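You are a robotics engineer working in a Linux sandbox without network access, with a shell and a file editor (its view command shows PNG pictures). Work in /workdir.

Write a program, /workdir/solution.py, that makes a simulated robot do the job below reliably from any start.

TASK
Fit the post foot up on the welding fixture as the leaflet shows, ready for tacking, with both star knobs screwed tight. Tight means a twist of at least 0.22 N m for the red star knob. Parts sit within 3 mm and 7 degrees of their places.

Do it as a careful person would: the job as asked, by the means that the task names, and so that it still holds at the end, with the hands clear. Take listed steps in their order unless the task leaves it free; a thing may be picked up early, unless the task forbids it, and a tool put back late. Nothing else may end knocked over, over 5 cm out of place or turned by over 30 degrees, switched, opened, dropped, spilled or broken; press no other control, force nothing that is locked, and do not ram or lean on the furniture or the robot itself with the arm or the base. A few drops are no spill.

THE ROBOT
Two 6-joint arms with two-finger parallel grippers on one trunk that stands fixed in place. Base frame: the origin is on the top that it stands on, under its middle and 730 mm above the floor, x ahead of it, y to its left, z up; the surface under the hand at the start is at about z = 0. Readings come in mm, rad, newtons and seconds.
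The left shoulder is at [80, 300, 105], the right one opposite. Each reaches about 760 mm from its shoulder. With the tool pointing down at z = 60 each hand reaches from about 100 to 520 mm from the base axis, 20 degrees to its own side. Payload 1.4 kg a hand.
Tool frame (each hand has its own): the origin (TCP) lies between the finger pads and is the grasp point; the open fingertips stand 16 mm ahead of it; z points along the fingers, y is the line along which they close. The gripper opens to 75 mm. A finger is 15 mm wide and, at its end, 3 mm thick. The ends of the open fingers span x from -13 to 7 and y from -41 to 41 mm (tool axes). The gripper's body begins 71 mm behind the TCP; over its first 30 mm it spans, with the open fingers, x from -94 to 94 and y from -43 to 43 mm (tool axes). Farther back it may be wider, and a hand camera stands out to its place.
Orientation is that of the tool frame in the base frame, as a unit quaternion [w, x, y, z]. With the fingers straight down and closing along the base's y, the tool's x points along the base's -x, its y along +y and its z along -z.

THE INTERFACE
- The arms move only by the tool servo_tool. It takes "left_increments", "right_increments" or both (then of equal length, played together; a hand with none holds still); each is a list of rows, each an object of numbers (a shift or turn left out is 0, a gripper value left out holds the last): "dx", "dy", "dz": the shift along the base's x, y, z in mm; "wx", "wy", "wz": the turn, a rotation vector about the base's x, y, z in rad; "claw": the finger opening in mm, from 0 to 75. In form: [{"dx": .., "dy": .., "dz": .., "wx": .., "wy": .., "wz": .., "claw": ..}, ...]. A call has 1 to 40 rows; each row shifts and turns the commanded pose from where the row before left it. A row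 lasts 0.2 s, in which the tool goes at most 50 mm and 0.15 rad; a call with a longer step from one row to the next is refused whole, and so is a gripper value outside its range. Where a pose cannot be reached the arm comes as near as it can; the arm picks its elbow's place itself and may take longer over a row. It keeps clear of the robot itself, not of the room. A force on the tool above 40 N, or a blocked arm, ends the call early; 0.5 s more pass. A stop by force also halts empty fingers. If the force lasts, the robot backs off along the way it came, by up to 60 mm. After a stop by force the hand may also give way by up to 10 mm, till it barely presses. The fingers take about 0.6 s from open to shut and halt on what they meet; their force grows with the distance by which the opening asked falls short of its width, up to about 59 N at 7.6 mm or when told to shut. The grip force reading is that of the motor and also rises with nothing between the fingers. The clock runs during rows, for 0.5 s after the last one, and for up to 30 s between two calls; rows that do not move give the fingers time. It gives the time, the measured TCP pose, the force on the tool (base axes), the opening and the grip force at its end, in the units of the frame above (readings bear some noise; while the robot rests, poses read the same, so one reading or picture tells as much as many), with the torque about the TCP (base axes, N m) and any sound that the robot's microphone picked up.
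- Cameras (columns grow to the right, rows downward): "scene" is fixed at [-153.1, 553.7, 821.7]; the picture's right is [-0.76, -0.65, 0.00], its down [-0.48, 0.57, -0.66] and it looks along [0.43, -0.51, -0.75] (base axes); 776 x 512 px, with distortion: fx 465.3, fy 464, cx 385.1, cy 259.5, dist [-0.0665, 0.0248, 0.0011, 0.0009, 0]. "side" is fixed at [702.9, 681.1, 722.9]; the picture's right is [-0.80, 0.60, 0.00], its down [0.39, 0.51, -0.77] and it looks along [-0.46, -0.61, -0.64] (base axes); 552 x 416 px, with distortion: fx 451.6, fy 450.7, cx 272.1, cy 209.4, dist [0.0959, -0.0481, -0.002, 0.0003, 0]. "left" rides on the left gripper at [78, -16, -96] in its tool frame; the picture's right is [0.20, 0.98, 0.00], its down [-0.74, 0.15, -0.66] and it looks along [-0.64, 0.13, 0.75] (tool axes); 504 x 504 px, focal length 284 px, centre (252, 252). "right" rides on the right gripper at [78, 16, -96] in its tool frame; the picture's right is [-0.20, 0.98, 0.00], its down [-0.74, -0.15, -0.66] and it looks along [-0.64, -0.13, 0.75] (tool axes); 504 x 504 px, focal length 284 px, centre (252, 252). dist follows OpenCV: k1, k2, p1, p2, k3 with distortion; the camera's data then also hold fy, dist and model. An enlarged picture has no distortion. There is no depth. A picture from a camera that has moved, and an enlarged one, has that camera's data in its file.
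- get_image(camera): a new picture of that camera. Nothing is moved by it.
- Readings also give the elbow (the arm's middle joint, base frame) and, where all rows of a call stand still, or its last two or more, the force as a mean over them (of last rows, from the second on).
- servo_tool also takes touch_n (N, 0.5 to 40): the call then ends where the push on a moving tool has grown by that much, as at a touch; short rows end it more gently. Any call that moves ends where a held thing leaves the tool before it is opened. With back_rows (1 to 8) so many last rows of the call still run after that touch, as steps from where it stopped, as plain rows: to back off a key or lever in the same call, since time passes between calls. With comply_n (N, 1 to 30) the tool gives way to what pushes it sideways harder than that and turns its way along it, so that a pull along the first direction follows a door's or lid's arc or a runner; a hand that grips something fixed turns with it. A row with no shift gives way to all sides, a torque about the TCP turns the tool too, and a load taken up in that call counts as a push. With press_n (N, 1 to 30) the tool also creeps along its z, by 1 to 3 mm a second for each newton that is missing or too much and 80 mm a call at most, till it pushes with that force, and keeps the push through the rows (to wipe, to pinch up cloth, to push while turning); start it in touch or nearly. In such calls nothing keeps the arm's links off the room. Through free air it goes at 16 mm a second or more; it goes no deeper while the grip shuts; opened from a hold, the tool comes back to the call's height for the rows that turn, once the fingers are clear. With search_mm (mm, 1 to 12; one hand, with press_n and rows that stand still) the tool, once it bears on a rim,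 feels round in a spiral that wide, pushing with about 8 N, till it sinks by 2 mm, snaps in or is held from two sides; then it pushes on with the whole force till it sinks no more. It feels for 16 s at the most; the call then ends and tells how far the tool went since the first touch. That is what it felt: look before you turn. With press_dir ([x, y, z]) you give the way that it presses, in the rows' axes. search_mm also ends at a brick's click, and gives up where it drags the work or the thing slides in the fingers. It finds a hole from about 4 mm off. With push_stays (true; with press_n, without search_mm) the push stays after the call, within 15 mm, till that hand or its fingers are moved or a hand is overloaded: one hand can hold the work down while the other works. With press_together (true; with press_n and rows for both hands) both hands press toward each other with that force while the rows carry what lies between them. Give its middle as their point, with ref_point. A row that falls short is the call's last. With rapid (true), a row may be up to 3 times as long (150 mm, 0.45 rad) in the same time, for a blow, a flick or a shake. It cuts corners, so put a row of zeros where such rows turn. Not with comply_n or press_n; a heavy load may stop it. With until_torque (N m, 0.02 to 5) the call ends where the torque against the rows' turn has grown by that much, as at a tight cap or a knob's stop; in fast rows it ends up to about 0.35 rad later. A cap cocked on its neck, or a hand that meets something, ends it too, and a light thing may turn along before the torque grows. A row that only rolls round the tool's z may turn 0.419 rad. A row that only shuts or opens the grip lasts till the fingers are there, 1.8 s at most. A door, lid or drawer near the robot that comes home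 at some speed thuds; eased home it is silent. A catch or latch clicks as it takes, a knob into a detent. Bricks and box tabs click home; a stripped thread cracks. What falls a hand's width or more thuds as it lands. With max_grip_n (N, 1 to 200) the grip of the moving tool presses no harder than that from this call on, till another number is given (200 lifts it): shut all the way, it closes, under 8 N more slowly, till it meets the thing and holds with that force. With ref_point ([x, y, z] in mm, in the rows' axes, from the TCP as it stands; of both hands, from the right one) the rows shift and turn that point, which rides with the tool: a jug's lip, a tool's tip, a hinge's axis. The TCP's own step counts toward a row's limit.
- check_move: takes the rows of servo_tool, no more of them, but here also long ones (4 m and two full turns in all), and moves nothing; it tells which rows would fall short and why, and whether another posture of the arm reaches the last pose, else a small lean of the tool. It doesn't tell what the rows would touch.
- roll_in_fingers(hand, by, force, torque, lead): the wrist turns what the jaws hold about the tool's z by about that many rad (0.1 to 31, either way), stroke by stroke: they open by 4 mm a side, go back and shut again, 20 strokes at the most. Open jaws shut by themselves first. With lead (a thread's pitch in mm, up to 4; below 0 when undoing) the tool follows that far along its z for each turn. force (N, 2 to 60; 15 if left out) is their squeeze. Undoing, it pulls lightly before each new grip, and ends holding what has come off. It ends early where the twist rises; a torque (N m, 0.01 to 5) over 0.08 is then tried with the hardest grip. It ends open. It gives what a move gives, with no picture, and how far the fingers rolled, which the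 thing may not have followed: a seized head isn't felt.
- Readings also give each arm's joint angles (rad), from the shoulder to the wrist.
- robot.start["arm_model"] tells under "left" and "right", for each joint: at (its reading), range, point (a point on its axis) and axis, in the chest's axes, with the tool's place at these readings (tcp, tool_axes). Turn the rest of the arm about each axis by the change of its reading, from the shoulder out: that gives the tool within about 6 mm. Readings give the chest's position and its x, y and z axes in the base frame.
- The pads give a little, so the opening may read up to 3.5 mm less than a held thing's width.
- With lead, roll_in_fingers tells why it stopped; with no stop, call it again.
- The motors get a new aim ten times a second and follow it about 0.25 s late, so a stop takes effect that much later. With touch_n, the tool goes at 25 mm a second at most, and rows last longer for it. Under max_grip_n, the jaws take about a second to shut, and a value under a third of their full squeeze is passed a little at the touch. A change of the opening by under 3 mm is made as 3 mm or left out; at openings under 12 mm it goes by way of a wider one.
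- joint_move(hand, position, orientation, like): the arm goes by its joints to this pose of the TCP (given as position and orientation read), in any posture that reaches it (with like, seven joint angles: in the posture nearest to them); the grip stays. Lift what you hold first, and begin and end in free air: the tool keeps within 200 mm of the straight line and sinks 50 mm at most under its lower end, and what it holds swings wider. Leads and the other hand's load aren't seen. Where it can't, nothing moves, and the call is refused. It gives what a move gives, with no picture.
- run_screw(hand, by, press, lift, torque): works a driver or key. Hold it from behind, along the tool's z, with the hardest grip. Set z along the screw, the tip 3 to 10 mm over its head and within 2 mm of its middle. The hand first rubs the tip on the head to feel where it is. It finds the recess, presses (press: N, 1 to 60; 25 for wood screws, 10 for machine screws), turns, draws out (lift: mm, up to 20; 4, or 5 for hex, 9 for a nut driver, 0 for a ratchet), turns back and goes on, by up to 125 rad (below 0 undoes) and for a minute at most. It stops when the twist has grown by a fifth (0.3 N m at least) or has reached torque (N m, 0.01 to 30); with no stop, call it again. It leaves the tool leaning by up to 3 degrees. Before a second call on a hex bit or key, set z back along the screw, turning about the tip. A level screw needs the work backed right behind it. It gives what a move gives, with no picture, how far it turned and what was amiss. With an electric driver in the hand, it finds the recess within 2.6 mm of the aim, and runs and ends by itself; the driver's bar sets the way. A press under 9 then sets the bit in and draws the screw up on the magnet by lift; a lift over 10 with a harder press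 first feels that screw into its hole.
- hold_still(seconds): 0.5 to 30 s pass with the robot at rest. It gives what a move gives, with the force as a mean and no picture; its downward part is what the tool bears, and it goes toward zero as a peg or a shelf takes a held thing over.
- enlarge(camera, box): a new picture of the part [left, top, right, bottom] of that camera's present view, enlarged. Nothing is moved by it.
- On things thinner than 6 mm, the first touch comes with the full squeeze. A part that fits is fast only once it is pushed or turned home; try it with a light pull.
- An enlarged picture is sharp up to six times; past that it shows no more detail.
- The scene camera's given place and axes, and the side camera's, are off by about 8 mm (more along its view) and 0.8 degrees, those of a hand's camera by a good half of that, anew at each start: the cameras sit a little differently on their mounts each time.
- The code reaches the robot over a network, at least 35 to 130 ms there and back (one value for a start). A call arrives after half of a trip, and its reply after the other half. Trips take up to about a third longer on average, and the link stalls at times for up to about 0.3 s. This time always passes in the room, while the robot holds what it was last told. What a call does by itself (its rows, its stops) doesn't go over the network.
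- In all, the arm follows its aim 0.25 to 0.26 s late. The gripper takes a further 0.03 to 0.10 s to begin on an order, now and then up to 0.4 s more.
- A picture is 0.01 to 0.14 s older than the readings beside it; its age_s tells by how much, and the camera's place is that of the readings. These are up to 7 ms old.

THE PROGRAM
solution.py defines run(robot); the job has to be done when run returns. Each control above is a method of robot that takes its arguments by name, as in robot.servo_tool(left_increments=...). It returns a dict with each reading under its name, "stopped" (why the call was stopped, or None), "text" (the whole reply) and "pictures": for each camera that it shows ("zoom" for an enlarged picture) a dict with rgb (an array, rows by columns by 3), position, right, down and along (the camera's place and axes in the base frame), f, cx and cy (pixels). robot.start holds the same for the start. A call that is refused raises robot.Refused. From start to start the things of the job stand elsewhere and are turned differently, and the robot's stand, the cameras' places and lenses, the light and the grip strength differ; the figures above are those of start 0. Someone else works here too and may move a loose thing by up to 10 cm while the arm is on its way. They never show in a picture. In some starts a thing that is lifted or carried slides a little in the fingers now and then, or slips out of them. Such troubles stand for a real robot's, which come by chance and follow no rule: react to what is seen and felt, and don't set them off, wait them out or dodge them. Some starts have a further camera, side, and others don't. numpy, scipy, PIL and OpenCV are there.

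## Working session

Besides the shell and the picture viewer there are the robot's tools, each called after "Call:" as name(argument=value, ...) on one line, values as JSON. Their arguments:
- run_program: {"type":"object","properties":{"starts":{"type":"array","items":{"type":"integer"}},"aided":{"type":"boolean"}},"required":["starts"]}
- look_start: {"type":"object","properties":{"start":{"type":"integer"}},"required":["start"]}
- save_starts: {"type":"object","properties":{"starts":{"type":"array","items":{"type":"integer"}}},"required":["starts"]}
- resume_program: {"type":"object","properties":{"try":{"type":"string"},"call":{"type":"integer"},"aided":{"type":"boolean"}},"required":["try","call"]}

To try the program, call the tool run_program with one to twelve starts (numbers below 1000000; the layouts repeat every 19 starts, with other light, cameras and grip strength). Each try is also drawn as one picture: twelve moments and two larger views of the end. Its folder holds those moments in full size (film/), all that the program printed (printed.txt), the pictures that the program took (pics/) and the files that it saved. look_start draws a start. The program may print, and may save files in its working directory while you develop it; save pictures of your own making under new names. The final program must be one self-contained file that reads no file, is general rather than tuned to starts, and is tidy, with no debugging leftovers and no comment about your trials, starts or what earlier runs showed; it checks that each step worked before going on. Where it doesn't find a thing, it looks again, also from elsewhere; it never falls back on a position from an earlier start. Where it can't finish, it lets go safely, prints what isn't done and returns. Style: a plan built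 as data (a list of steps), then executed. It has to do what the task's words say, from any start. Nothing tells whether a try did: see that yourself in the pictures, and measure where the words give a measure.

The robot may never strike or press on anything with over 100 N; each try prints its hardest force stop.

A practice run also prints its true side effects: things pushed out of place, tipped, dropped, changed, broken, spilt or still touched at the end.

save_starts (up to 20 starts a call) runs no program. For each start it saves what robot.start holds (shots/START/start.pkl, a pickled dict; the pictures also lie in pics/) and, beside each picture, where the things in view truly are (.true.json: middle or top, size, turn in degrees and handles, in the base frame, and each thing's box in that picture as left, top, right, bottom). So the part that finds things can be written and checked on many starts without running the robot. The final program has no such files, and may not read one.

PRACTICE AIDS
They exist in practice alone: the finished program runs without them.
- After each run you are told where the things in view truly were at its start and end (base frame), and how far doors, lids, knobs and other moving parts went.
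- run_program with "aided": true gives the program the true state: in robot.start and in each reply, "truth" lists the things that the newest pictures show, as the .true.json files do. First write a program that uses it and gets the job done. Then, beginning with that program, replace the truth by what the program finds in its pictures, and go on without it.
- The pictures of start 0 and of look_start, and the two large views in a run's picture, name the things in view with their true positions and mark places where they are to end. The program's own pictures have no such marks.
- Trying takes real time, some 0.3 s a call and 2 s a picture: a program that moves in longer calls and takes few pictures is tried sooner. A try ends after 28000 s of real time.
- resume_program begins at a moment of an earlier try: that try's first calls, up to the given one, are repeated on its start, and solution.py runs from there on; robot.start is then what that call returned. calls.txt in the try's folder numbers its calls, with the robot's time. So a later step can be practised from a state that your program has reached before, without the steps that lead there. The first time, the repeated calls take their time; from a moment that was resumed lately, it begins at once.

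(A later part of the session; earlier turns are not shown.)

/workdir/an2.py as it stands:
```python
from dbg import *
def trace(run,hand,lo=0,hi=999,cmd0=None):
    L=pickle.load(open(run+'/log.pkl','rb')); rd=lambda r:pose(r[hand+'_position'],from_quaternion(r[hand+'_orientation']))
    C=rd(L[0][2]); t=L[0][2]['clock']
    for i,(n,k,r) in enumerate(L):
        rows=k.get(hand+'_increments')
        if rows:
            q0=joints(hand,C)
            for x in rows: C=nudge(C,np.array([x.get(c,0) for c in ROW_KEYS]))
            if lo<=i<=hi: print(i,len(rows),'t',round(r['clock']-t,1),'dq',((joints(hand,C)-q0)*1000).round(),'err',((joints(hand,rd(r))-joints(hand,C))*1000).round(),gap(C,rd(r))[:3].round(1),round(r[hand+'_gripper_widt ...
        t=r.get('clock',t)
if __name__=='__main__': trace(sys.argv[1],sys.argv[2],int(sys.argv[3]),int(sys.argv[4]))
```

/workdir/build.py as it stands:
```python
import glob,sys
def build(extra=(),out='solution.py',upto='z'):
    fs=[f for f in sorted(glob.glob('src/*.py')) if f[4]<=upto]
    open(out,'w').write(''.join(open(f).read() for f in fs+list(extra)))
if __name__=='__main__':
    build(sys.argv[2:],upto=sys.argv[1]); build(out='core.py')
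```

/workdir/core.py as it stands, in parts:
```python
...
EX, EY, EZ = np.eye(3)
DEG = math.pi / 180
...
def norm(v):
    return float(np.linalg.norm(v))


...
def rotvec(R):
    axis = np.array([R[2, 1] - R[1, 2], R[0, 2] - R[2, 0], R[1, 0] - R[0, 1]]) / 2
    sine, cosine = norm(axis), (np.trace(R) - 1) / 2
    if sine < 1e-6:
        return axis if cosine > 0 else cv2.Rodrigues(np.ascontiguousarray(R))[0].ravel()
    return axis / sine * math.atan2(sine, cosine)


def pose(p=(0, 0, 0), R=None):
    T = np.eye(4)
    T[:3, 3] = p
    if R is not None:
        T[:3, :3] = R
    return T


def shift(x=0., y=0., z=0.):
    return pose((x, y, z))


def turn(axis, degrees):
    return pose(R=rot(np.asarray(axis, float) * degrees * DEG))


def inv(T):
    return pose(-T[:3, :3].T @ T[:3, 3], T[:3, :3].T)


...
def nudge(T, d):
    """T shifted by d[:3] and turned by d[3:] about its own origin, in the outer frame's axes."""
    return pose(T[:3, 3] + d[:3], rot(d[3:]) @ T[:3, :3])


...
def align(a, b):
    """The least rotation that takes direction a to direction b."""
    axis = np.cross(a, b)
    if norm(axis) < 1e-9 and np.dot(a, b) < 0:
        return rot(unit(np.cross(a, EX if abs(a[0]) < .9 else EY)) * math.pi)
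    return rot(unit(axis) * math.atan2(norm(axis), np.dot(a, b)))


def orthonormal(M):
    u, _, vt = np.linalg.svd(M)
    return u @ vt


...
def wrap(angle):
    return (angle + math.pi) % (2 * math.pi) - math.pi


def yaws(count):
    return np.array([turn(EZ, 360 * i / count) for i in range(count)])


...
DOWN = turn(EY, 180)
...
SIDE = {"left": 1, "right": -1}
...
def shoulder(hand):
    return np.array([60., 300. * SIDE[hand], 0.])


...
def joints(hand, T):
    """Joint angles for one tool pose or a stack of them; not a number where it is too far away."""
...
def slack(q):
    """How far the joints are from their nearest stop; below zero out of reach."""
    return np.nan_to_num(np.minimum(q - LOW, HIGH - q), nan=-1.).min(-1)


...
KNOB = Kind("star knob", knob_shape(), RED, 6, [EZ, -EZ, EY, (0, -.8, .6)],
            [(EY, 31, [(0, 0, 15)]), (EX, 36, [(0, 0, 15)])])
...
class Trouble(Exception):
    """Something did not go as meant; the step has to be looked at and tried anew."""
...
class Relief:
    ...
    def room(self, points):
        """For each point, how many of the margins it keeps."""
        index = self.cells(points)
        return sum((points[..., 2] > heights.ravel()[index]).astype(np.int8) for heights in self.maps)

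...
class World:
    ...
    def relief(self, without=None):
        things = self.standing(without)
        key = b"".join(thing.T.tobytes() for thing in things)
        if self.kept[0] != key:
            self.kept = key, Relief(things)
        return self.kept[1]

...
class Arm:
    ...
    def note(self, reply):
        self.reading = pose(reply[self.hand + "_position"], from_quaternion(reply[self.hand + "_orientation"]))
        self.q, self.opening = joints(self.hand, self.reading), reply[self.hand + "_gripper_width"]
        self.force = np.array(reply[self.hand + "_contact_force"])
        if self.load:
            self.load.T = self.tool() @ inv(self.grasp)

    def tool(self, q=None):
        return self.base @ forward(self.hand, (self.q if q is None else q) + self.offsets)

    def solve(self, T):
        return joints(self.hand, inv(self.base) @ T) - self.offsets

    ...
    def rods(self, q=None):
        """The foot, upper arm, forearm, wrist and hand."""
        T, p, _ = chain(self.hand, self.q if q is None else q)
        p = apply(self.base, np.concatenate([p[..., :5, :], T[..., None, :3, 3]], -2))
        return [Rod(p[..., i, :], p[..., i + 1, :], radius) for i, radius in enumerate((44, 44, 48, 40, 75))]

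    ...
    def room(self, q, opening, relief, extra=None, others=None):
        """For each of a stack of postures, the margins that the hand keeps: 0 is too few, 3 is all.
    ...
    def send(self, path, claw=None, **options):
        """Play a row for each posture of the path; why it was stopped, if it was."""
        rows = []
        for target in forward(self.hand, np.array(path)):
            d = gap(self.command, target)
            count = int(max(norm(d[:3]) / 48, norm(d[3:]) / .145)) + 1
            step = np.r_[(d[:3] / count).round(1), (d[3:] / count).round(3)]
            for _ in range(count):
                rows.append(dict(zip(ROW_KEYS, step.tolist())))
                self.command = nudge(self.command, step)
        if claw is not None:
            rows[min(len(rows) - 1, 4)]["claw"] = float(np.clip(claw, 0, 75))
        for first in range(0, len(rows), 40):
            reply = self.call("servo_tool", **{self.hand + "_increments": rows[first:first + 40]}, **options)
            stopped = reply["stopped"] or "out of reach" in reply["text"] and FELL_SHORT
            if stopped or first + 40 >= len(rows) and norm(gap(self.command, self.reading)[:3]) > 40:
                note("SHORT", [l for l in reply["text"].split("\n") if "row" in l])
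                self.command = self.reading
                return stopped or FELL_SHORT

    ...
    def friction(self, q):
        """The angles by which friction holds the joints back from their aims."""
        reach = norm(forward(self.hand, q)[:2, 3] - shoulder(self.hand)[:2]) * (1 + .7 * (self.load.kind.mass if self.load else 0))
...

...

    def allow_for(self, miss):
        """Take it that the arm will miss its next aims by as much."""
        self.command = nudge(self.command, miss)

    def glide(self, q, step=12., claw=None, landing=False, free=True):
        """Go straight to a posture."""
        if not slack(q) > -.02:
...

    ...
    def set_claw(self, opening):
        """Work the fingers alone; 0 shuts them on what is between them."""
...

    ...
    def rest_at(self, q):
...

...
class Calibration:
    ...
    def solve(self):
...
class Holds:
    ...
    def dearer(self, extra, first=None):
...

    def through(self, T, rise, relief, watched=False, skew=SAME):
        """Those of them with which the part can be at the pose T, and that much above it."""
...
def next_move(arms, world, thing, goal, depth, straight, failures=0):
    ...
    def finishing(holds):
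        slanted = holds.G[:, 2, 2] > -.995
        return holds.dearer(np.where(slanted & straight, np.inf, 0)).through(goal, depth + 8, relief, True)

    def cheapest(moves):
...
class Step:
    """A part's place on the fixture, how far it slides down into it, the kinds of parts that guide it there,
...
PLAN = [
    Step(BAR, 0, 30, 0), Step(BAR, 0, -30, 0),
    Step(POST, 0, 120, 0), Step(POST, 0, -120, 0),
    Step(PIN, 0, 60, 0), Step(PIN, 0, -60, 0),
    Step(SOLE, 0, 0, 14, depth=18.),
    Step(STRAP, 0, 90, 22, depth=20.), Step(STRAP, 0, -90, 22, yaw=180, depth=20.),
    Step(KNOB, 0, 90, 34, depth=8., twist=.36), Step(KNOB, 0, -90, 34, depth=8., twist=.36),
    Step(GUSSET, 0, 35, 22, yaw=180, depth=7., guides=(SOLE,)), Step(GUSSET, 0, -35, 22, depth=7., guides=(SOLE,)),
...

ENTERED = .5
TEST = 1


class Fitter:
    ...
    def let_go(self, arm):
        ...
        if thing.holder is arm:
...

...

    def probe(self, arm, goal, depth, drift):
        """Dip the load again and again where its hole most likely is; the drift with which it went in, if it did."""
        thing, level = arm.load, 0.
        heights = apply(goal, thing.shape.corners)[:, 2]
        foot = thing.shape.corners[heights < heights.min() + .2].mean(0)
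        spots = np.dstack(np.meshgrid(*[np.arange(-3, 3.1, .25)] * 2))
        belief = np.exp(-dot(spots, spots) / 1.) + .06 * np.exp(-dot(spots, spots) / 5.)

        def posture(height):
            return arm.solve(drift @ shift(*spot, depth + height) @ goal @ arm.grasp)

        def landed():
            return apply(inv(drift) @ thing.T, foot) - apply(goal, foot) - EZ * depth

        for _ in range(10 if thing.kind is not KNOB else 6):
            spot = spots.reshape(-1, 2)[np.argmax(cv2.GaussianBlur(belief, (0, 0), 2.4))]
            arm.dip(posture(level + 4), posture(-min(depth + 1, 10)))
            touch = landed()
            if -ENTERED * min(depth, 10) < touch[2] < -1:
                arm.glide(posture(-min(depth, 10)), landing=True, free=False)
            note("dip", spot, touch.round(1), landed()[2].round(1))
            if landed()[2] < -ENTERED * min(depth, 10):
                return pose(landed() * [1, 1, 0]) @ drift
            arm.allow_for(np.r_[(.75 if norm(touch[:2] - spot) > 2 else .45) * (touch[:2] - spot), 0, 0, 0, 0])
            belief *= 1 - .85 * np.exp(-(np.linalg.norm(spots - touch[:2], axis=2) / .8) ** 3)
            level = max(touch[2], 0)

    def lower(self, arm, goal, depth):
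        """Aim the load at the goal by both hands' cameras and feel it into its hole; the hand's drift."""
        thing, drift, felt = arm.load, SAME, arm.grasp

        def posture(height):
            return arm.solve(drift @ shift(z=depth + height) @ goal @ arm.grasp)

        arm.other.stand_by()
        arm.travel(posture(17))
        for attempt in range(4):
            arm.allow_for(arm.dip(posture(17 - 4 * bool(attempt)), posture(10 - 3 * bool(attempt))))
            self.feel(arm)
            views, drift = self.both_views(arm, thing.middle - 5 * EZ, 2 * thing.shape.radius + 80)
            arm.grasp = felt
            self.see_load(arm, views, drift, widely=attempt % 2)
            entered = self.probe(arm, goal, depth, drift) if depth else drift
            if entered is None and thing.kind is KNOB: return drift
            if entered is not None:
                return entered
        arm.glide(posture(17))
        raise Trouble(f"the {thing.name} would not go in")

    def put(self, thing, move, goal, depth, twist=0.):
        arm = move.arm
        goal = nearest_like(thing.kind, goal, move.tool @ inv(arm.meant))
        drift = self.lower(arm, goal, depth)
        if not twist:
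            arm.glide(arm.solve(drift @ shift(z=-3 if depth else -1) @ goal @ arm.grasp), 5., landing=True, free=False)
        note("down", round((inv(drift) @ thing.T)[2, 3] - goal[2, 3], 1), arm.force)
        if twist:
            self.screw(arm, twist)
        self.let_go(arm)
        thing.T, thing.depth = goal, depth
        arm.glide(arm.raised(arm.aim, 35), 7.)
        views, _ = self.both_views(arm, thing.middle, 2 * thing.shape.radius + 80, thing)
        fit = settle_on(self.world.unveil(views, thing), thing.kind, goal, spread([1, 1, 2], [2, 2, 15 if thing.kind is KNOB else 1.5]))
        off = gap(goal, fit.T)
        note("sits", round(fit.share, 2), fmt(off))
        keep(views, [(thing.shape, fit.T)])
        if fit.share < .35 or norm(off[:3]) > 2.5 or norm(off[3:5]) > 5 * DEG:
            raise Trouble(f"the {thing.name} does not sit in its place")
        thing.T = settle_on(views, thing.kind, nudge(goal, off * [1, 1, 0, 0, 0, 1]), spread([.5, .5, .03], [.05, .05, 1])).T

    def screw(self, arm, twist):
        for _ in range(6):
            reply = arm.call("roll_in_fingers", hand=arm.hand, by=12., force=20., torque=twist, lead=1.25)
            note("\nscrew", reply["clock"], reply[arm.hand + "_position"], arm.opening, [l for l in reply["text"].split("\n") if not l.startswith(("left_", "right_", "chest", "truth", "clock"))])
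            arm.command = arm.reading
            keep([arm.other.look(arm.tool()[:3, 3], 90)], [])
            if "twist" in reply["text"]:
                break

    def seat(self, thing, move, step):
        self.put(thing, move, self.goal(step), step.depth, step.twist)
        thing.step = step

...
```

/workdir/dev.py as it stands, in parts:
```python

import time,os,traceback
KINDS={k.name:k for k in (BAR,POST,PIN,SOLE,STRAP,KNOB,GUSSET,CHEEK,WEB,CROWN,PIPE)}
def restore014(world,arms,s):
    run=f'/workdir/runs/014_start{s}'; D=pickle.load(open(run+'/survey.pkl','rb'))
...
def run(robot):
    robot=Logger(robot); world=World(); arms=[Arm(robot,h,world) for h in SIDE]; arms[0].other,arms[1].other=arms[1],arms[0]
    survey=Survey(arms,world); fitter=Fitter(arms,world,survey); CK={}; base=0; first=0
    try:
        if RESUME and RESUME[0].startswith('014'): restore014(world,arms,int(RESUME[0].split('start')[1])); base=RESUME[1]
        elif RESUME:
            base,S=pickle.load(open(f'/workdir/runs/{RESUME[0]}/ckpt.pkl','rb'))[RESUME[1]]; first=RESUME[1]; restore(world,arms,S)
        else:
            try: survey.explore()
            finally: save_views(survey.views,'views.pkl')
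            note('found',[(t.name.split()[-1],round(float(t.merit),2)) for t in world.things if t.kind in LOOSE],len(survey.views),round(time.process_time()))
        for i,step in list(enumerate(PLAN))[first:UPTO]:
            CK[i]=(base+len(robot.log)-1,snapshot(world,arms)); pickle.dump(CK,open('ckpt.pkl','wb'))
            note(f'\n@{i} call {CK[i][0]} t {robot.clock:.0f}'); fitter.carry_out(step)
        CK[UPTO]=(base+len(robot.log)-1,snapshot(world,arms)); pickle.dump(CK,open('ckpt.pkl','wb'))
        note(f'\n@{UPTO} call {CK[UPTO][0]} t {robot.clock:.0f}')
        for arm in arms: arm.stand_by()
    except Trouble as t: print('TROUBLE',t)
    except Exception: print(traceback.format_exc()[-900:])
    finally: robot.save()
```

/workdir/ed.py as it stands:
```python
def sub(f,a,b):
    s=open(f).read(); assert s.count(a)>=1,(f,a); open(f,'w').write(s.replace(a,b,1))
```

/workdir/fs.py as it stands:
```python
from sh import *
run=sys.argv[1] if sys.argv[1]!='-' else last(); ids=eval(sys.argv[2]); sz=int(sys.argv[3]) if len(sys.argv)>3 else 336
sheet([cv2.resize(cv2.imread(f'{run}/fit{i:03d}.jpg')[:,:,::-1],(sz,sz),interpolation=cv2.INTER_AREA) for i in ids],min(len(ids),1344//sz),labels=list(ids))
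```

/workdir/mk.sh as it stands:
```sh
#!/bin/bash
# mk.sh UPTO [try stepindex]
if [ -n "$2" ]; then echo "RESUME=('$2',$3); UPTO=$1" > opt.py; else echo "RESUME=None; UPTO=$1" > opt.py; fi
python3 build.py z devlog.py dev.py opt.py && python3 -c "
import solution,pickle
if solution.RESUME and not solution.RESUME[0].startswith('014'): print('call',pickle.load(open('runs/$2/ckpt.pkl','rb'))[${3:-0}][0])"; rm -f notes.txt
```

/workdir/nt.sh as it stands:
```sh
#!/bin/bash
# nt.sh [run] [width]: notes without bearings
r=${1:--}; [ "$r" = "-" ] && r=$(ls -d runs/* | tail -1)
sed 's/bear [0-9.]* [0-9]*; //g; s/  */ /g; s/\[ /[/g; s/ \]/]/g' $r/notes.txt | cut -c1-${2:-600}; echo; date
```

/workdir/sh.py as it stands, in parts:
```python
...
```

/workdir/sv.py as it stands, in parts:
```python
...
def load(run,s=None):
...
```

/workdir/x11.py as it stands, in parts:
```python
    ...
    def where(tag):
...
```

```bash
cd /workdir && ./nt.sh - 400; python3 fs.py - "[0,1,2,3,4]"
```

```text
pull [-0. -0.3 9.6] 0 [-1.2, 1.5, -2.0] []; #0; 
dip [-1.3 1.8 0.2] 0 [-1.7, -1.1, 8.7] []; roll [0.6 0.4 -0.1] 43 [1.5, -0.1, 2.7] []; pull [-0.3 1.1 0.3] 44 [-0.9, 3.2, -9.9] []; undo [0. -0.4 6.5] -59 [-3.0, 2.1, -1.7] []; pull [-1.2 -1.3 12.2] -60 [-1.7, 2.1, -1.7] []; 
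dip (1.2, 0) [0.8 0.1 -0.5] 0 [0.5, -2.1, 8.4] []; #1; roll [1.3 0.9 -0.2] 43 [-0.6, -0.1, 2.9] []; pull [0.2 1.3 0.3] 44 [-1.7, 3.5, -9.6] []; undo [0.3 -0.5 5.6] -59 [-2.6, 2.7, -1.8] []; pull [-0.1 -1.5 10.8] -60 [-2.1, 1.9, -1.4] []; 
dip (0, 2) [-1.5 4.9 1.5] 0 [-0.4, -1.2, 9.9] []; #2; roll [2.2 3.4 1.9] 43 [1.1, -1.8, 3.2] []; pull [0.4 3.1 10.8] 45 [-1.1, 1.3, -0.6] []; undo [2.1 3.6 5.6] -59 [-1.9, 1.3, -0.9] []; pull [1.2 2.4 11.8] -60 [-2.1, 0.9, -1.1] []; 
dip (-3, 0) [-4.1 1.2 1.5] 0 [0.3, -1.4, 10.2] []; #3; roll [-2.2 3.2 2.1] 44 [1.6, -1.0, 4.1] []; pull [-2.4 1. 11.3] 45 [-2.1, 1.1, -1.0] []; undo [-1.7 1.4 6.1] -59 [-1.3, 2.0, -0.8] []; pull [-2.8 1.2 11.1] -60 [-1.1, 2.0, -2.0] []; 
dip (0, -4.5) [-1.3 -2.6 1.5] 0 [0.3, -3.0, 10.5] []; #4; roll [0.6 0.3 0.9] 43 [-1.0, 1.1, 2.3] []; pull [-1.1 0.1 1.3] 44 [-0.7, 4.1, -8.5] []; undo [-0.1 -5.7 6.3] -59 [-1.7, 1.6, -0.1] []; pull [-0.9 -4.2 8.2] -60 [-1.5, 1.9, -0.8] []; 

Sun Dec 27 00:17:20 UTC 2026
```

```bash
cd /workdir
python3 - <<'EOF'
from ed import sub
f='src/g_arm.py'
sub(f,'''            count = int(max(norm(d[:3]) / 48, norm(d[3:]) / .145)) + 1''','''            count = int(max(norm(d[:3]) / 48, norm(d[3:]) / .145) / (3 if options.get("rapid") else 1)) + 1''')
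sub(f,'''        self.force = np.array(reply[self.hand + "_contact_force"])
''','''        self.force, self.twist = np.array(reply[self.hand + "_contact_force"]), reply[self.hand + "_moment"][2]
''')
sub(f,'''                note("SHORT", [l for l in reply["text"].split("\\n") if "row" in l])
''','''                note("SHORT", [l[:60] for l in reply["text"].split("\\n") if "row" in l and not stopped])
''')
sub(f,'''    def allow_for(self, miss):''','''    def trace(self, tools, **options):
        """Take the hand through poses with each joint's aim ahead by its friction; why it was stopped, if it was."""
        path = self.solve(np.array(tools))
        return self.send((path + .8 * self.friction(path[0]) * np.tanh(np.gradient(path, axis=0) / .002))[1:], **options)

    def roll(self, centre, start, end, pace=7, lead=0., **options):
        """Turn the hand about the z of the pose centre from one angle to another, by pace degrees a row."""
        angles = np.linspace(start, end, int(abs(end - start) / pace) + 3)
        return self.trace([centre @ shift(z=lead * (angle - start) / 360) @ turn(EZ, angle) for angle in angles], **options)

    def sweep(self, centre, opening, relief, others):
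        """The least and the greatest angle to which the hand is free to roll about the z of the pose centre."""
        ends = []
        for side in (-1, 1):
            q = self.solve(centre @ np.array([turn(EZ, side * angle) for angle in range(5, 250, 5)]))
            free = slack(q) > .06
            free[free] = self.room(q[free], opening, relief, others=others) > 0 if free.any() else []
            ends.append(5 * side * int(np.argmin(np.r_[free, False])))
        return ends

    def allow_for(self, miss):''')
f='src/a_math.py'
sub(f,'''def orthonormal(M):''','''def plumb(T):
    """T with its z set straight up or straight down, whichever is nearer."""
    return pose(T[:3, 3], align(T[:3, 2], EZ * np.sign(T[2, 2])) @ T[:3, :3])


def orthonormal(M):''')
f='src/l_work.py'
sub(f,'''ENTERED = .5
TEST = 1
''','''ENTERED = .5
PITCH, LOBE, WIDE, GRIP_HEIGHT = 1.25, 60, 52, 21.5
''')
sub(f,'''    def probe(self, arm, goal, depth, drift):''','''    def probe(self, arm, goal, depth, drift, threaded):''')
sub(f,'''range(10 if thing.kind is not KNOB else 6)''','''range(5 if threaded else 10)''')
sub(f,'''            if -ENTERED * min(depth, 10) < touch[2] < -1:''','''            if -ENTERED * min(depth, 10) < touch[2] < -1 and not threaded:''')
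sub(f,'''            if landed()[2] < -ENTERED * min(depth, 10):
''','''            if self.catches(arm) if threaded else landed()[2] < -ENTERED * min(depth, 10):
''')
sub(f,'''    def lower(self, arm, goal, depth):''','''    def lower(self, arm, goal, depth, threaded):''')
sub(f,'''            entered = self.probe(arm, goal, depth, drift) if depth else drift
            if entered is None and thing.kind is KNOB: return drift
''','''            entered = self.probe(arm, goal, depth, drift, threaded) if depth else drift
''')
sub(f,'''        drift = self.lower(arm, goal, depth)
        if not twist:
            arm.glide(arm.solve(drift @ shift(z=-3 if depth else -1) @ goal @ arm.grasp), 5., landing=True, free=False)
        note("down", round((inv(drift) @ thing.T)[2, 3] - goal[2, 3], 1), arm.force)
        if twist:
            self.screw(arm, twist)
        self.let_go(arm)
''','''        drift = self.lower(arm, goal, depth, bool(twist))
        if twist:
            self.screw(arm, (drift @ goal)[2, 3], depth, twist)
            goal = pose(goal[:3, 3], plumb(arm.tool() @ DOWN)[:3, :3])
        else:
            arm.glide(arm.solve(drift @ shift(z=-3 if depth else -1) @ goal @ arm.grasp), 5., landing=True, free=False)
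            note("down", round((inv(drift) @ thing.T)[2, 3] - goal[2, 3], 1), arm.force)
        self.let_go(arm)
''')
s=open(f).read()
a=s.index('    def screw(self'); b=s.index('    def seat(self')
s=s[:a]+'''    def catches(self, arm):
        """Give the knob a short turn on its stud, and tell by a light pull whether the thread has taken it."""
        centre = plumb(arm.tool())
        end = min(arm.sweep(centre, arm.width, self.world.relief(), arm.other.rods())[1], LOBE)
        for start, stop in ((0, end - LOBE), (end - LOBE, end))[end == LOBE:]:
            arm.roll(shift(z=-4) @ centre, start, stop)
        arm.trace([shift(z=height) @ centre @ turn(EZ, end) for height in (0, 3, 6, 9)])
        note("pull", round(arm.tool()[2, 3] - centre[2, 3], 1))
        return arm.tool()[2, 3] < centre[2, 3] + 3.5 and self.holds(arm)

    def screw(self, arm, seat, travel, twist):
        """Run the knob down to the height seat by strokes, then turn it on in small steps until it holds the twist."""
        centre = plumb(arm.tool())
        arm.trace([centre @ shift(z=depth) for depth in (-2, -1, 0)])
        arm.other.rest_at(arm.other.home)
        angle, turned, small_steps, tight = 0., 0., 0, 0
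        centre[2, 3] = seat + travel + GRIP_HEIGHT
        first, last = arm.sweep(centre, WIDE, self.world.relief(), arm.other.rods())
        note("sweep", first, last)
        while tight < 2:
            if turned * PITCH / 360 > travel + 4 or last - first < LOBE + 10:
                raise Trouble("the knob does not get tight")
            here = centre @ shift(z=min(turned * PITCH / 360, travel))
            if last - angle < (5 if small_steps else 15) or not turned:
                rolled = rotvec((inv(centre @ turn(EZ, angle)) @ arm.tool())[:3, :3])[2] / DEG + angle
                angle = rolled - LOBE * max((rolled - first) // LOBE, 0)
                arm.set_claw(WIDE)
                arm.roll(here, rolled, angle, 14, rapid=True)
                arm.set_claw(0)
            end, stopped = angle + 5 if small_steps else last, None
            if small_steps:
                arm.roll(here, angle, end)
            else:
                far = turned * PITCH / 360 < travel - 2.5
                stopped = arm.roll(here, angle, end, 14 if far else 7, PITCH, rapid=far, until_torque=twist)
            if stopped:
                end = angle + wrap(rotvec((inv(centre @ turn(EZ, angle)) @ arm.tool())[:3, :3])[2] - 1.5) / DEG + 1.5 / DEG
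            tight = tight + 1 if small_steps and arm.twist > twist else 0
            small_steps = 10 if stopped or arm.twist > twist / 2 else max(small_steps - 1, 0)
            turned, angle = turned + max(end - angle, 1), end
            note(f"{turned:.0f}:{arm.twist}/{arm.opening:.0f}", *([(arm.tool()[:3, 3] - here[:3, 3]).round()] if not small_steps else []))

'''+s[b:]
open(f,'w').write(s)
sub('src/k_steps.py','''twist=.36), Step(KNOB, 0, -90, 34, depth=8., twist=.36)''','''twist=.42), Step(KNOB, 0, -90, 34, depth=8., twist=.42)''')
f='src/j_plan.py'
sub(f,'''        slanted = holds.G[:, 2, 2] > -.995
        return holds.dearer(np.where(slanted & straight, np.inf, 0)).through(goal, depth + 8, relief, True)
''','''        if straight:
            rolls = np.mean(slack(holds.arm.solve(goal @ shift(z=30) @ DOWN @ yaws(72))) > .06)
            holds = holds.dearer(np.where((holds.G[:, 2, 2] > -.995) | (rolls < .25), np.inf, 40 * max(.6 - rolls, 0)))
        return holds.through(goal, depth + 8, relief, True)
''')
EOF
python3 build.py z >/dev/null; python3 - <<'EOF'
import sys; sys.path.insert(0,'/workdir')
import sv
from core import *
for s in (0,3,5,7,8,9,10,11,13,15,16,17):
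    D=__import__('pickle').load(open(f'/workdir/runs/014_start{s}/survey.pkl','rb')); F=D['F']; out=[]
    for y in (90,-90):
        for h,e in zip(SIDE,D['errors']):
            foot=pose(shoulder(h)); base=nudge(foot,e[:6])@inv(foot)
            q=joints(h,inv(base)@F@shift(0,y,34+30)@DOWN@yaws(72))-np.r_[0,e[6:11]]
            out.append(round(float(np.mean(slack(q)>.06))*360))
    print(s,F[:2,3].round(),out)
EOF
cat runs/022*/notes.txt | cut -c1-200 | head
```

```text
0 [306. -66.] [240, 240, 0, 245]
3 [245. 188.] [250, 0, 250, 95]
5 [ 287. -170.] [105, 245, 0, 250]
7 [304.  38.] [245, 0, 145, 245]
8 [303. -68.] [240, 245, 0, 250]
9 [ 302. -174.] [0, 240, 0, 250]
10 [299. 182.] [245, 0, 240, 60]
11 [ 292. -167.] [90, 245, 0, 250]
13 [309.  26.] [245, 0, 40, 240]
15 [312.  34.] [245, 0, 75, 240]
16 [194. 186.] [265, 0, 250, 215]
17 [314. 184.] [245, 0, 240, 5]

@6 call 217 t 0; 
pick sole plate right 1.3; seen 0.77 1204 [0.6 1.7 -0.4 0.2 0.2 0.5]; #0; grip 0.0 [1.1 -0.8 1.2 -0.1 0.2 0.2]; 
seat sole plate right 0.2; bear 0.83 1507; bear 0.9 1784; load 0.75 1129 [0.6 -0.1 -0.0 0.0 -0.1 0.2]; #1; #2; off [ 3.98 -2.18  7.19] 4.45; off [-0.75 -0.69  3.59] 0.88; in [-0.5 -0.6 -4.4] [ 0.   0.
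@7 call 235 t 778; 
pick clamp strap left 3.6; seen 0.77 894 [0.9 0.3 0.0 0.0 -0.0 -0.2]; #5; grip -0.3 [-0.0 -0.4 1.7 -0.2 -0.1 -0.0]; 
seat clamp strap left 0.7; bear 0.8 2445; bear 0.68 3006; load 0.74 657 [1.6 -0.6 -2.1 -0.5 2.0 -0.6]; #6; #7; off [-0.55  1.34  6.58] 1.5; off [-0.42 -0.62  5.61] 0.63; in [ 0.7 -0.4 -0.2] [ 0.4 -1. 
TROUBLE the clamp strap would not go in; 
seat clamp strap left 0.7; bear 0.79 2225; bear 0.68 2991; load 0.76 662 [-0.0 -0.0 0.0 -0.0 -0.0 0.1]; #16; #17; off [-0.82 -0.24  5.72] 0.92; off [ 0.85 -1.09  4.54] 1.11; off [ 0.23 -0.7   2.67] 0.
TROUBLE the clamp strap would not go in; 
```

```bash
cd /workdir && python3 - <<'EOF'
from ed import sub
f='src/l_work.py'
sub(f,'''        note("sweep", first, last)
''','''        note("sweep", first, last)

        def rolled(near):
            return near + rotvec((inv(centre @ turn(EZ, near)) @ arm.tool())[:3, :3])[2] / DEG

''')
sub(f,'''                rolled = rotvec((inv(centre @ turn(EZ, angle)) @ arm.tool())[:3, :3])[2] / DEG + angle
                angle = rolled - LOBE * max((rolled - first) // LOBE, 0)
                arm.set_claw(WIDE)
                arm.roll(here, rolled, angle, 14, rapid=True)
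''','''                now = rolled(angle)
                angle = now - LOBE * max((now - first) // LOBE, 0)
                arm.set_claw(WIDE)
                arm.roll(here, now, angle, 14, rapid=True)
''')
sub(f,'''            if stopped:
                end = angle + wrap(rotvec((inv(centre @ turn(EZ, angle)) @ arm.tool())[:3, :3])[2] - 1.5) / DEG + 1.5 / DEG
''','''                end = rolled((angle + end) / 2) if stopped else end
''')
sub('dev.py','''        for i,step in list(enumerate(PLAN))[first:UPTO]:
''','''        for i,step in list(enumerate(PLAN))[first:UPTO]:
            if i in SKIP: continue
''')
sub('dev.py','''import time,os,traceback
''','''import time,os,traceback
SKIP=()
''')
EOF
./mk.sh 10 025_start0 9
```

```text
call 287
```

Call:
resume_program(try="025_start0", call=287, aided=true)

```text
start 0: the program ran to its end; ended at 1173 s after 94 calls; force stops 0; side effects: none; picture: runs/031_start0/film.png
truly, at the start (base frame, mm): slotted sole plate middle [420.0, -320.0, 18.0], turned -90.0 degrees; crown plate middle [420.0, -460.0, 17.0], turned -90.0 degrees; socket pipe middle [402.0, -62.0, 43.0], turned -85.0 degrees; rest bar middle [190.0, 440.0, 14.0], turned -87.0 degrees; locating pin middle [576.0, 173.0, 24.0], turned -176.0 degrees; heel post middle [397.0, 32.0, 21.0], turned 91.0 degrees; clamp strap middle [485.0, 299.0, 6.0], turned -63.0 degrees; gusset plate middle [272.0, -479.0, 31.0], turned -90.0 degrees; cheek plate middle [272.0, -330.0, 40.0], turned -90.0 degrees; web plate middle [272.0, -408.0, 36.0], turned -90.0 degrees; rest bar middle [99.0, 24.0, 14.0], turned 115.0 degrees; locating pin middle [150.0, 321.0, 24.0], turned 100.0 degrees; heel post middle [364.0, 427.0, 21.0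], turned 104.0 degrees; clamp strap middle [163.0, 111.0, 6.0], turned -154.0 degrees; gusset plate middle [328.0, -479.0, 31.0], turned -90.0 degrees; cheek plate middle [328.0, -330.0, 40.0], turned -90.0 degrees
truly, at the end (base frame, mm): slotted sole plate middle [304.0, -66.0, 43.0], turned -90.0 degrees; crown plate middle [420.0, -460.0, 17.0], turned -90.0 degrees; socket pipe middle [402.0, -62.0, 43.0], turned -85.0 degrees; rest bar middle [305.0, -35.0, 25.0], turned -90.0 degrees; locating pin middle [305.0, -125.0, 35.0], turned -101.0 degrees; heel post middle [305.0, -185.0, 32.0], turned -179.0 degrees; clamp strap middle [306.0, 33.0, 52.0], turned 91.0 degrees; gusset plate middle [272.0, -479.0, 31.0], turned -90.0 degrees; cheek plate middle [272.0, -330.0, 40.0], turned -90.0 degrees; web plate middle [272.0, -408.0, 36.0], turned -90.0 degrees; rest bar middle [305.0, -95.0, 25.0], turned -90.0 degrees; locating pin middle [305.0, -5.0, 34.0], turned -65.0 degrees; heel post middle [305.0, 55.0, 32.0], turned -15.0 degrees; clamp strap middle [319.0, -169.0, 48.0], turned -76.0 degrees; gusset plate middle [328.0, -479.0, 31.0], turned -90.0 degrees; cheek plate middle [328.0, -330.0, 40.0], turned -90.0 degrees
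```

```bash
cd /workdir && ./nt.sh - 1500; ./mk.sh 19 022_start0 7; echo "SKIP=(7,8,9,10)" >> solution.py
```

```text
@9 call 287 t 0; 
pick star knob left 1.7; seen 0.71 985 [2.0 -0.7 0.0 0.0 -0.0 -0.7]; #0; grip -2.0 [-0.3 0.4 1.6 0.2 -0.1 0.2]; 
seat star knob left 0.3; STOP stopped in row 5 (left hand): the held thing left the tool; the commanded pose is now the measured one; SHORT []; 
TROUBLE the left arm was stopped: stopped in row 5 (left hand): the held thing left the tool; the commanded pose is now the measured one; 
pick star knob left 1.7; seen 0.71 987 [1.1 0.2 0.0 -0.0 -0.0 -0.7]; #1; grip -2.0 [0.1 0.2 0.5 -0.2 -0.1 -0.1]; 
seat star knob left 0.3; narrow/wide 0.58 0.58; load 0.58 791 [1.4 -0.2 -1.9 -0.1 0.4 0.1]; #2; #3; dip [0. 0.] [-1.7 1.5 0.5] 0.5; pull 0.5; sweep -235 0; 180:0.04/29 [3. 0. -1.]; 364:0.06/29 [3. 0. -0.]; 546:0.02/29 [3. 0. -2.]; 728:0.05/29 [4. 0. -0.]; 911:0.05/29 [3. 0. -2.]; 1094:0.06/29 [4. 1. -1.]; 1278:0.05/29 [4. 0. -1.]; 1462:0.03/29 [3. 0. -1.]; 1645:0.03/29 [4. 0. -0.]; 1828:0.05/29 [3. -0. -2.]; 2011:0.04/29 [2. -0. -2.]; 2193:0.23/29; 2198:0.27/29; 2203:0.36/29; 2208:0.37/29; 2213:0.43/29; 2218:0.52/29; sits 0.8 [0.5 0.3 0.5 0.5 -0.7 0.6]; #4; #5; 
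@10 call 379 t 1164; 

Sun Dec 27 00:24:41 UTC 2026
call 235
```

Call:
resume_program(try="022_start0", call=235, aided=true)

```text
start 0: the program ran to its end; ended at 1192 s after 166 calls; force stops 0; side effects: none; picture: runs/032_start0/film.png
truly, at the start (base frame, mm): slotted sole plate middle [420.0, -320.0, 18.0], turned -90.0 degrees; crown plate middle [420.0, -460.0, 17.0], turned -90.0 degrees; socket pipe middle [402.0, -62.0, 43.0], turned -85.0 degrees; rest bar middle [190.0, 440.0, 14.0], turned -87.0 degrees; locating pin middle [576.0, 173.0, 24.0], turned -176.0 degrees; heel post middle [397.0, 32.0, 21.0], turned 91.0 degrees; clamp strap middle [485.0, 299.0, 6.0], turned -63.0 degrees; gusset plate middle [272.0, -479.0, 31.0], turned -90.0 degrees; cheek plate middle [272.0, -330.0, 40.0], turned -90.0 degrees; web plate middle [272.0, -408.0, 36.0], turned -90.0 degrees; rest bar middle [99.0, 24.0, 14.0], turned 115.0 degrees; locating pin middle [150.0, 321.0, 24.0], turned 100.0 degrees; heel post middle [364.0, 427.0, 21.0], turned 104.0 degrees; clamp strap middle [163.0, 111.0, 6.0], turned -154.0 degrees; gusset plate middle [328.0, -479.0, 31.0], turned -90.0 degrees; cheek plate middle [328.0, -330.0, 40.0], turned -90.0 degrees
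truly, at the end (base frame, mm): slotted sole plate middle [304.0, -66.0, 42.0], turned -90.0 degrees; crown plate middle [304.0, -66.0, 99.0], turned 91.0 degrees; socket pipe middle [304.0, -66.0, 89.0], turned -71.0 degrees; rest bar middle [305.0, -35.0, 25.0], turned -90.0 degrees; locating pin middle [305.0, -125.0, 35.0], turned -101.0 degrees; heel post middle [305.0, -185.0, 32.0], turned -180.0 degrees; clamp strap middle [485.0, 299.0, 6.0], turned -63.0 degrees; gusset plate middle [304.0, -100.0, 59.0], turned -90.0 degrees; cheek plate middle [289.0, -66.0, 68.0], turned 90.0 degrees; web plate middle [304.0, -83.0, 76.0], turned 0.0 degrees; rest bar middle [305.0, -95.0, 25.0], turned -90.0 degrees; locating pin middle [305.0, -5.0, 35.0], turned -65.0 degrees; heel post middle [305.0, 55.0, 32.0], turned -16.0 degrees; clamp strap middle [163.0, 111.0, 6.0], turned -154.0 degrees; gusset plate middle [304.0, -31.0, 59.0], turned 90.0 degrees; cheek plate middle [319.0, -66.0, 68.0], turned 90.0 degrees
```

```bash
cd /workdir && ./nt.sh - 700
```

```text
@11 call 235 t 0; 
pick gusset plate right 1.0; seen 0.65 233 [0.0 -1.8 -2.4 -0.4 -1.0 -1.2]; #0; grip -0.8 [-0.0 0.4 -0.9 -0.1 -0.1 -0.2]; 
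seat gusset plate right 0.3; narrow/wide 0.71 0.71; load 0.71 163 [-0.6 -0.5 -0.8 -0.6 0.7 -0.7]; #1; #2; dip [0. 0.] [-2. -2.5 -2.] -4.0; down 1.5 [-0.2 -0.2 -0.5]; sits 0.81 [0.4 0.5 -1.9 -0.3 -0.2 0.2]; #3; #4; 
@12 call 253 t 823; 
pick gusset plate right 2.3; seen 0.82 348 [1.1 -1.1 -1.5 0.7 0.3 -0.8]; #5; grip -0.8 [0.2 -0.8 -0.7 0.1 -0.1 -0.0]; 
seat gusset plate right 0.4; narrow/wide 0.76 0.77; load 0.76 216 [-0.5 -0.3 0.0 -0.5 0.0 -0.7]; #6; #7; dip [0. 0.] [-2. -2.2 -2.1] -1.6; dip [0. 0.] [-0. 2. -2.1] -1.4; dip [0. 0.] [0.4 -0.4 -2.1] -1.8; dip [-0.25 0.25] [-0.7 0.4 -2.2] -1.6; dip [0.25 0.25] [0.8 1.5 -2.1] -1.5; dip [0. 0.] [0.3 0.2 -2.2] -1.4; dip [-0.5 -0.75] [-2.5 -0.3 -1.9] -1.6; dip [-0.5 -0.75] [0.1 0.6 -2.2] -1.7; dip [-0.5 -0.75] [1.3 -2.2 -2.3] -1.8; dip [-0.5 -0.75] [1. 0.4 -2.2] -1.3; narrow/wide 0.78 0.79; load 0.78 209 [-0.3 -0.3 -0.2 -0.3 0.2 -0.4]; #8; #9; dip [0. 0.] [0.3 -2.5 -2.2] -1.4; dip [0. 0.] [-0. -1.1 -1.9] -1.4; dip [0. 0.25] [0.5 1.5 -8.] -8.0; down -0.6 [-1.4 0.4 -0.1]; sits 0.8 [0.2 1.1 -1.6 -0.
@13 call 297 t 939; 
pick cheek plate right 1.3; seen 0.76 692 [0.0 -2.1 -0.3 -1.0 -0.1 0.2]; #12; grip -0.5 [-0.9 -0.0 -0.0 -0.2 0.0 0.1]; 
seat cheek plate right 0.2; narrow/wide 0.63 0.63; load 0.63 594 [1.6 -0.3 -0.9 -0.3 0.8 -0.1]; #13; #14; dip [0. 0.] [-3.7 -2.9 -0.4] -0.4; dip [0. 0.] [0.3 -0. -6.8] -6.8; down 0.2 [-0.2 -0.8 -1.]; sits 0.63 [0.0 -0.1 -0.4 -0.3 0.4 0.2]; #15; #16; 
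@14 call 315 t 985; 
pick cheek plate right 1.3; seen 0.74 697 [0.1 -2.5 -0.5 -1.3 -0.1 0.1]; #17; grip -0.5 [0.2 -0.7 0.9 0.1 -0.1 -0.0]; 
seat cheek plate right 0.2; narrow/wide 0.77 0.77; load 0.77 707 [1.5 -0.3 -1.1 -0.3 0.8 -0.2]; #18; #19; dip [0. 0.] [-2.6 -0.8 -0.7] -0.7; dip [0. 0.] [-1.2 -0.6 -0.9] -0.9; dip [0. 0.] [-1. -0.5 -1.] -1.0; dip [0.25 0.] [0.4 0.1 -7.6] -7.6; down 0.0 [-0.6 -0.5 -1.8]; sits 0.63 [0.3 0.8 -0.4 0.7 0.1 0.5]; #20; #21; 
@15 call 335 t 1034; 
pick web plate right 1.3; seen 0.74 650 [1.5 -1.2 0.3 -0.7 -0.2 0.2]; #22; grip -0.7 [1.0 -0.6 -0.3 0.0 0.2 0.1]; 
seat web plate right 0.4; narrow/wide 0.56 0.57; load 0.56 621 [0.2 -0.3 0.1 0.3 -0.0 0.5]; #23; #24; dip [0. 0.] [-1.4 -0.2 -10.3] -10.3; down -0.2 [0.5 -0.1 -0.2]; sits 0.62 [-0.9 0.5 0.3 0.8 0.2 -0.1]; #25; #26; 
@16 call 350 t 1070; 
pick web plate right 1.3; seen 0.8 694 [1.7 -1.0 -0.0 -0.2 -0.4 0.1]; #27; grip -0.3 [-0.7 -0.2 -0.7 -0.0 -0.5 -0.1]; 
seat web plate right 0.3; narrow/wide 0.64 0.64; load 0.64 807 [-0.0 -0.3 -0.1 0.1 0.2 -0.2]; #28; #29; dip [0. 0.] [-2.4 -0.1 -10.1] -10.1; down 1.0 [-1.2 -1. -1.4]; sits 0.71 [-0.6 -0.1 0.5 0.5 0.1 -0.0]; #30; #31; 
@17 call 365 t 1105; 
pick crown plate right 1.8; seen 0.73 1023 [0.7 -1.4 -0.9 0.0 0.4 -0.2]; #32; grip -0.3 [1.6 -2.8 3.1 0.6 0.2 -0.2]; 
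seat crown plate right 0.6; narrow/wide 0.77 0.77; load 0.77 1134 [1.5 -0.2 -1.5 0.2 -0.2 -0.5]; #33; #34; dip [0. 0.] [-4. -1.3 -0.1] -0.1; dip [0. 0.] [-2.5 -0.8 -0.2] -0.2; dip [0. 0.] [1. 0.6 -8.] -8.0; down 0.7 [-1. 0.3 -1.4]; sits 0.73 [0.7 0.5 0.0 -0.4 -0.0 0.4]; #35; #36; 
@18 call 385 t 1155; 
pick socket pipe right 2.3; seen 0.74 707 [0.3 1.4 0.0 0.0 -0.0 -0.0]; #37; grip -0.9 [-0.0 -0.6 -0.2 0.1 -0.0 0.2]; 
seat socket pipe right 0.7; narrow/wide 0.71 0.72; load 0.71 628 [0.0 -0.5 -0.2 0.1 0.2 -0.0]; #38; #39; dip [0. 0.] [0.4 -0.6 -10.8] -10.8; down -0.2 [0.5 -0.8 -0.3]; sits 0.68 [0.0 -0.2 -0.0 0.1 0.2 0.0]; #40; #41; 
@19 call 400 t 1188; 

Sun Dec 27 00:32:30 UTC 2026
```

```bash
cd /workdir
python3 fs.py - "[5,6,7,10,11,14,24,26,34,39,40,41]" 330; cat d4.py; python3 - <<'EOF'
import pickle
L=pickle.load(open('runs/032_start0/log.pkl','rb'))
for t in L[0][2]['truth']:
    if 'plate' in t['name']: print(t)
EOF
python3 an2.py runs/032_start0 right 24 58
```

```text
exec(open('d3.py').read().split("dims=dict")[0])
dims=dict(R=16.27,A=1.75,B=0,z0=8.,z1=20,H=22.,c=1.64,b=10.5,h=4.28); sh=make(**dims)
V=kept('026_start0',[5,7,8,9,10,11,12]); F=pickle.load(open('runs/026_start0/ckpt.pkl','rb'))[9][1]['F']
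T0=pose((423.2,102.9,9.6),align(EZ,unit([-.51,.4,.76])));g=[(sh,shift(z=-14))]
best=max((locate(V[2:3],g,T0@turn(EZ,y)@shift(z=13),spread(2,5),3) for y in (0,20,40)),key=lambda f:f.share)
for v in V:
    A=lever(F[:3,3]-v.eye); b=locate([v],LANDMARKS,F,A@spread(2,.5)@A.T)
    f=locate([v],g,best.T,spread(3,2),5); P=apply(f.T,(0,0,8)); d=P-apply(best.T,(0,0,8)); ray=unit(P-v.eye)
    print(v.arm.hand,np.degrees(v.q).round(),v.eye.round(),'bear',round(b.share,2),round(b.length),(apply(b.T@inv(F),P)-P).round(1),'fit',round(f.share,2),P.round(1),round(d@ray,1))
W=kept('026_start0',[0,1,2]); T=W[1].d['item'][0][1]@shift(z=4)
obs=[(W[0],pose((443.2,156.6,0),W[0].d['item'][0][1][:3,:3]),spread([2,2,.4],[.2,.2,4]))]
f=locate(W[1:],g,T@shift(z=14),spread(2,3),5); T=f.T@shift(z=-14); obs+=[(v,T,spread(.7,1.5)) for v in W[1:]]
d,Ts=fitdims(make,dims,['R','z0','z1','H','b'],obs,rounds=(7,5,4,3,2)); sh=make(**d); print(Ts[0][:3,3],fmt(gap(W[1].d['item'][0][1],Ts[1])),fmt(gap(Ts[1],Ts[2])))
sheet([draw(v,[(sh,t)],scale=1.6,crop=336) for v,t in zip(W,Ts)],3)
{'name': 'slotted sole plate', 'centre': [304.0, -66.0, 42.0], 'size': [160.0, 50.0, 8.0], 'yaw': -90.0, 'tilt': 0, 'foot_top_z': [38.0, 46.0]}
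{'name': 'crown plate', 'centre': [420.0, -460.0, 17.0], 'size': [70.0, 50.0, 6.0], 'yaw': -90.0, 'tilt': 0, 'foot_top_z': [14.0, 20.0]}
{'name': 'gusset plate', 'centre': [272.0, -479.0, 31.0], 'size': [28.0, 5.0, 39.0], 'yaw': -90.0, 'tilt': 0, 'foot_top_z': [11.0, 50.0]}
{'name': 'cheek plate', 'centre': [272.0, -330.0, 40.0], 'size': [60.0, 5.0, 57.0], 'yaw': -90.0, 'tilt': 0, 'foot_top_z': [11.0, 68.0]}
{'name': 'web plate', 'centre': [272.0, -408.0, 36.0], 'size': [50.0, 5.0, 59.0], 'yaw': -90.0, 'tilt': 0, 'foot_top_z': [6.0, 65.0]}
{'name': 'gusset plate', 'centre': [328.0, -479.0, 31.0], 'size': [28.0, 5.0, 39.0], 'yaw': -90.0, 'tilt': 0, 'foot_top_z': [11.0, 50.0]}
{'name': 'cheek plate', 'centre': [328.0, -330.0, 40.0], 'size': [60.0, 5.0, 57.0], 'yaw': -90.0, 'tilt': 0, 'foot_top_z': [11.0, 68.0]}
24 4 t 1.4 dq [  0. -35. -64.  98.  -0.   0.] err [ -3.  -5. -19.  31. -24.  -5.] [0.5 3.1 3.8] 4
26 27 t 6.0 dq [1307.  515. -726.  428.  -56. 1316.] err [-10. -37. -29.  32.   6. -17.] [ 3.8 -2.8 18.4] 4
27 6 t 1.8 dq [  5.  25.  38. -39.  14.  15.] err [ -7. -38. -37.  31.  -7. -14.] [ 3.8  2.  19.4] 4
30 6 t 2.5 dq [  9.   4.  61. -73.   2.  10.] err [ -2. -48. -43.  55.   1. -13.] [ 2.2  0.6 25.1] 4
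31 16 t 3.8 dq [ -6. -21. -19.  17. -15. -14.] err [  1. -32. -21.  32.  13.  -3.] [ 1.4 -1.4 15.6] 4
32 6 t 1.8 dq [  6.  30.   7. -13.  15.  14.] err [  0. -48. -45.  49.  -2. -14.] [ 2.6  2.9 25.2] 4
33 16 t 3.8 dq [ -5. -21. -19.  17. -14. -14.] err [  3. -30. -25.  34.  10.  -1.] [ 0.9 -0.3 15.8] 4
34 6 t 1.8 dq [  4.  19.  23. -18.  15.  12.] err [ -5. -53. -40.  46.  -4. -11.] [ 3.1  1.4 25.2] 4
35 16 t 3.8 dq [ -5. -21. -19.  17. -14. -14.] err [ -2. -30. -23.  31.   9.  -2.] [ 1.9 -0.9 15.4] 4
36 6 t 1.8 dq [  7.  22.  19. -16.  14.  15.] err [ -1. -53. -38.  45.  -0. -10.] [ 2.3  1.8 25.1] 4
37 16 t 3.8 dq [ -5. -22. -19.  17. -14. -14.] err [  1. -28. -25.  37.  12.  -2.] [ 1.1 -1.3 15.6] 4
38 6 t 1.8 dq [  4.  23.  16. -16.  15.  12.] err [ -3. -46. -49.  50.  -4.  -8.] [ 3.2  2.9 25.2] 4
39 16 t 3.8 dq [ -5. -22. -19.  17. -14. -14.] err [  1. -28. -28.  34.   9.  -2.] [ 1.6 -0.2 15.7] 4
40 6 t 1.9 dq [  5.  18.  24. -18.  14.  13.] err [  1. -46. -47.  51.   3. -12.] [ 3.1  2.6 25. ] 4
41 16 t 3.8 dq [ -5. -22. -19.  17. -14. -14.] err [  3. -32. -22.  32.  11.  -0.] [ 0.9 -0.4 15.8] 4
42 6 t 1.8 dq [  5.  18.  25. -18.  14.  13.] err [  1. -53. -39.  48.  -7. -10.] [ 1.   2.7 25.3] 4
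43 16 t 3.8 dq [ -5. -22. -19.  16. -14. -14.] err [  4. -36. -16.  29.   8.   1.] [-0.6 -0.6 15.6] 4
44 6 t 1.8 dq [  2.  24.  15. -15.  15.  10.] err [  2. -46. -47.  50.  -5. -10.] [ 2.1  4.  25. ] 4
45 16 t 3.9 dq [ -5. -22. -19.  16. -14. -14.] err [  5. -30. -25.  32.   8.   2.] [ 0.4  0.8 15.5] 4
46 6 t 1.8 dq [  5.  19.  22. -18.  15.  13.] err [ -1. -47. -44.  48.   4. -10.] [ 3.5  2.  24.8] 4
47 16 t 3.8 dq [ -5. -22. -19.  16. -14. -14.] err [  3. -31. -21.  30.  17.  -1.] [ 1.6 -0.8 15.3] 4
48 6 t 1.8 dq [ 10.  21.  19. -16.  14.  19.] err [  1. -45. -49.  46.   6.  -7.] [ 4.4  3.4 24.9] 4
49 16 t 3.9 dq [ -5. -22. -19.  16. -14. -14.] err [  3. -26. -30.  34.  17.   1.] [ 2.5  0.1 15.8] 4
50 6 t 1.7 dq [  6.  11. -27.  40.  14.  14.] err [ -0. -40. -31.  23. -10.  -7.] [ 1.9  4.1 18.1] 4
53 6 t 2.4 dq [-12.  16.  34. -44.  -3. -12.] err [  1. -44. -44.  48.   1.  -7.] [ 2.5  2.4 23.8] 4
54 16 t 3.9 dq [ -5. -22. -19.  17. -14. -15.] err [  1. -25. -26.  32.  11.   2.] [ 1.6 -0.3 14.5] 4
55 6 t 1.8 dq [  9.  26.  12. -14.  14.  19.] err [ -4. -49. -40.  46.  -5. -14.] [ 2.5  1.7 24.2] 4
56 16 t 3.8 dq [ -5. -22. -19.  17. -14. -15.] err [  1. -26. -24.  32.  13.   3.] [ 1.5 -0.9 14.5] 4
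57 6 t 1.8 dq [  6.  24.  16. -15.  14.  16.] err [ -3. -39. -31.  26.  -8. -12.] [ 3.   3.4 18.1] 4
58 17 t 4.1 dq [ -4. -15. -17.   8. -14. -14.] err [ -1. -20. -20.  25.   5.   2.] [ 1.3 -0.2 11.3] 4
```

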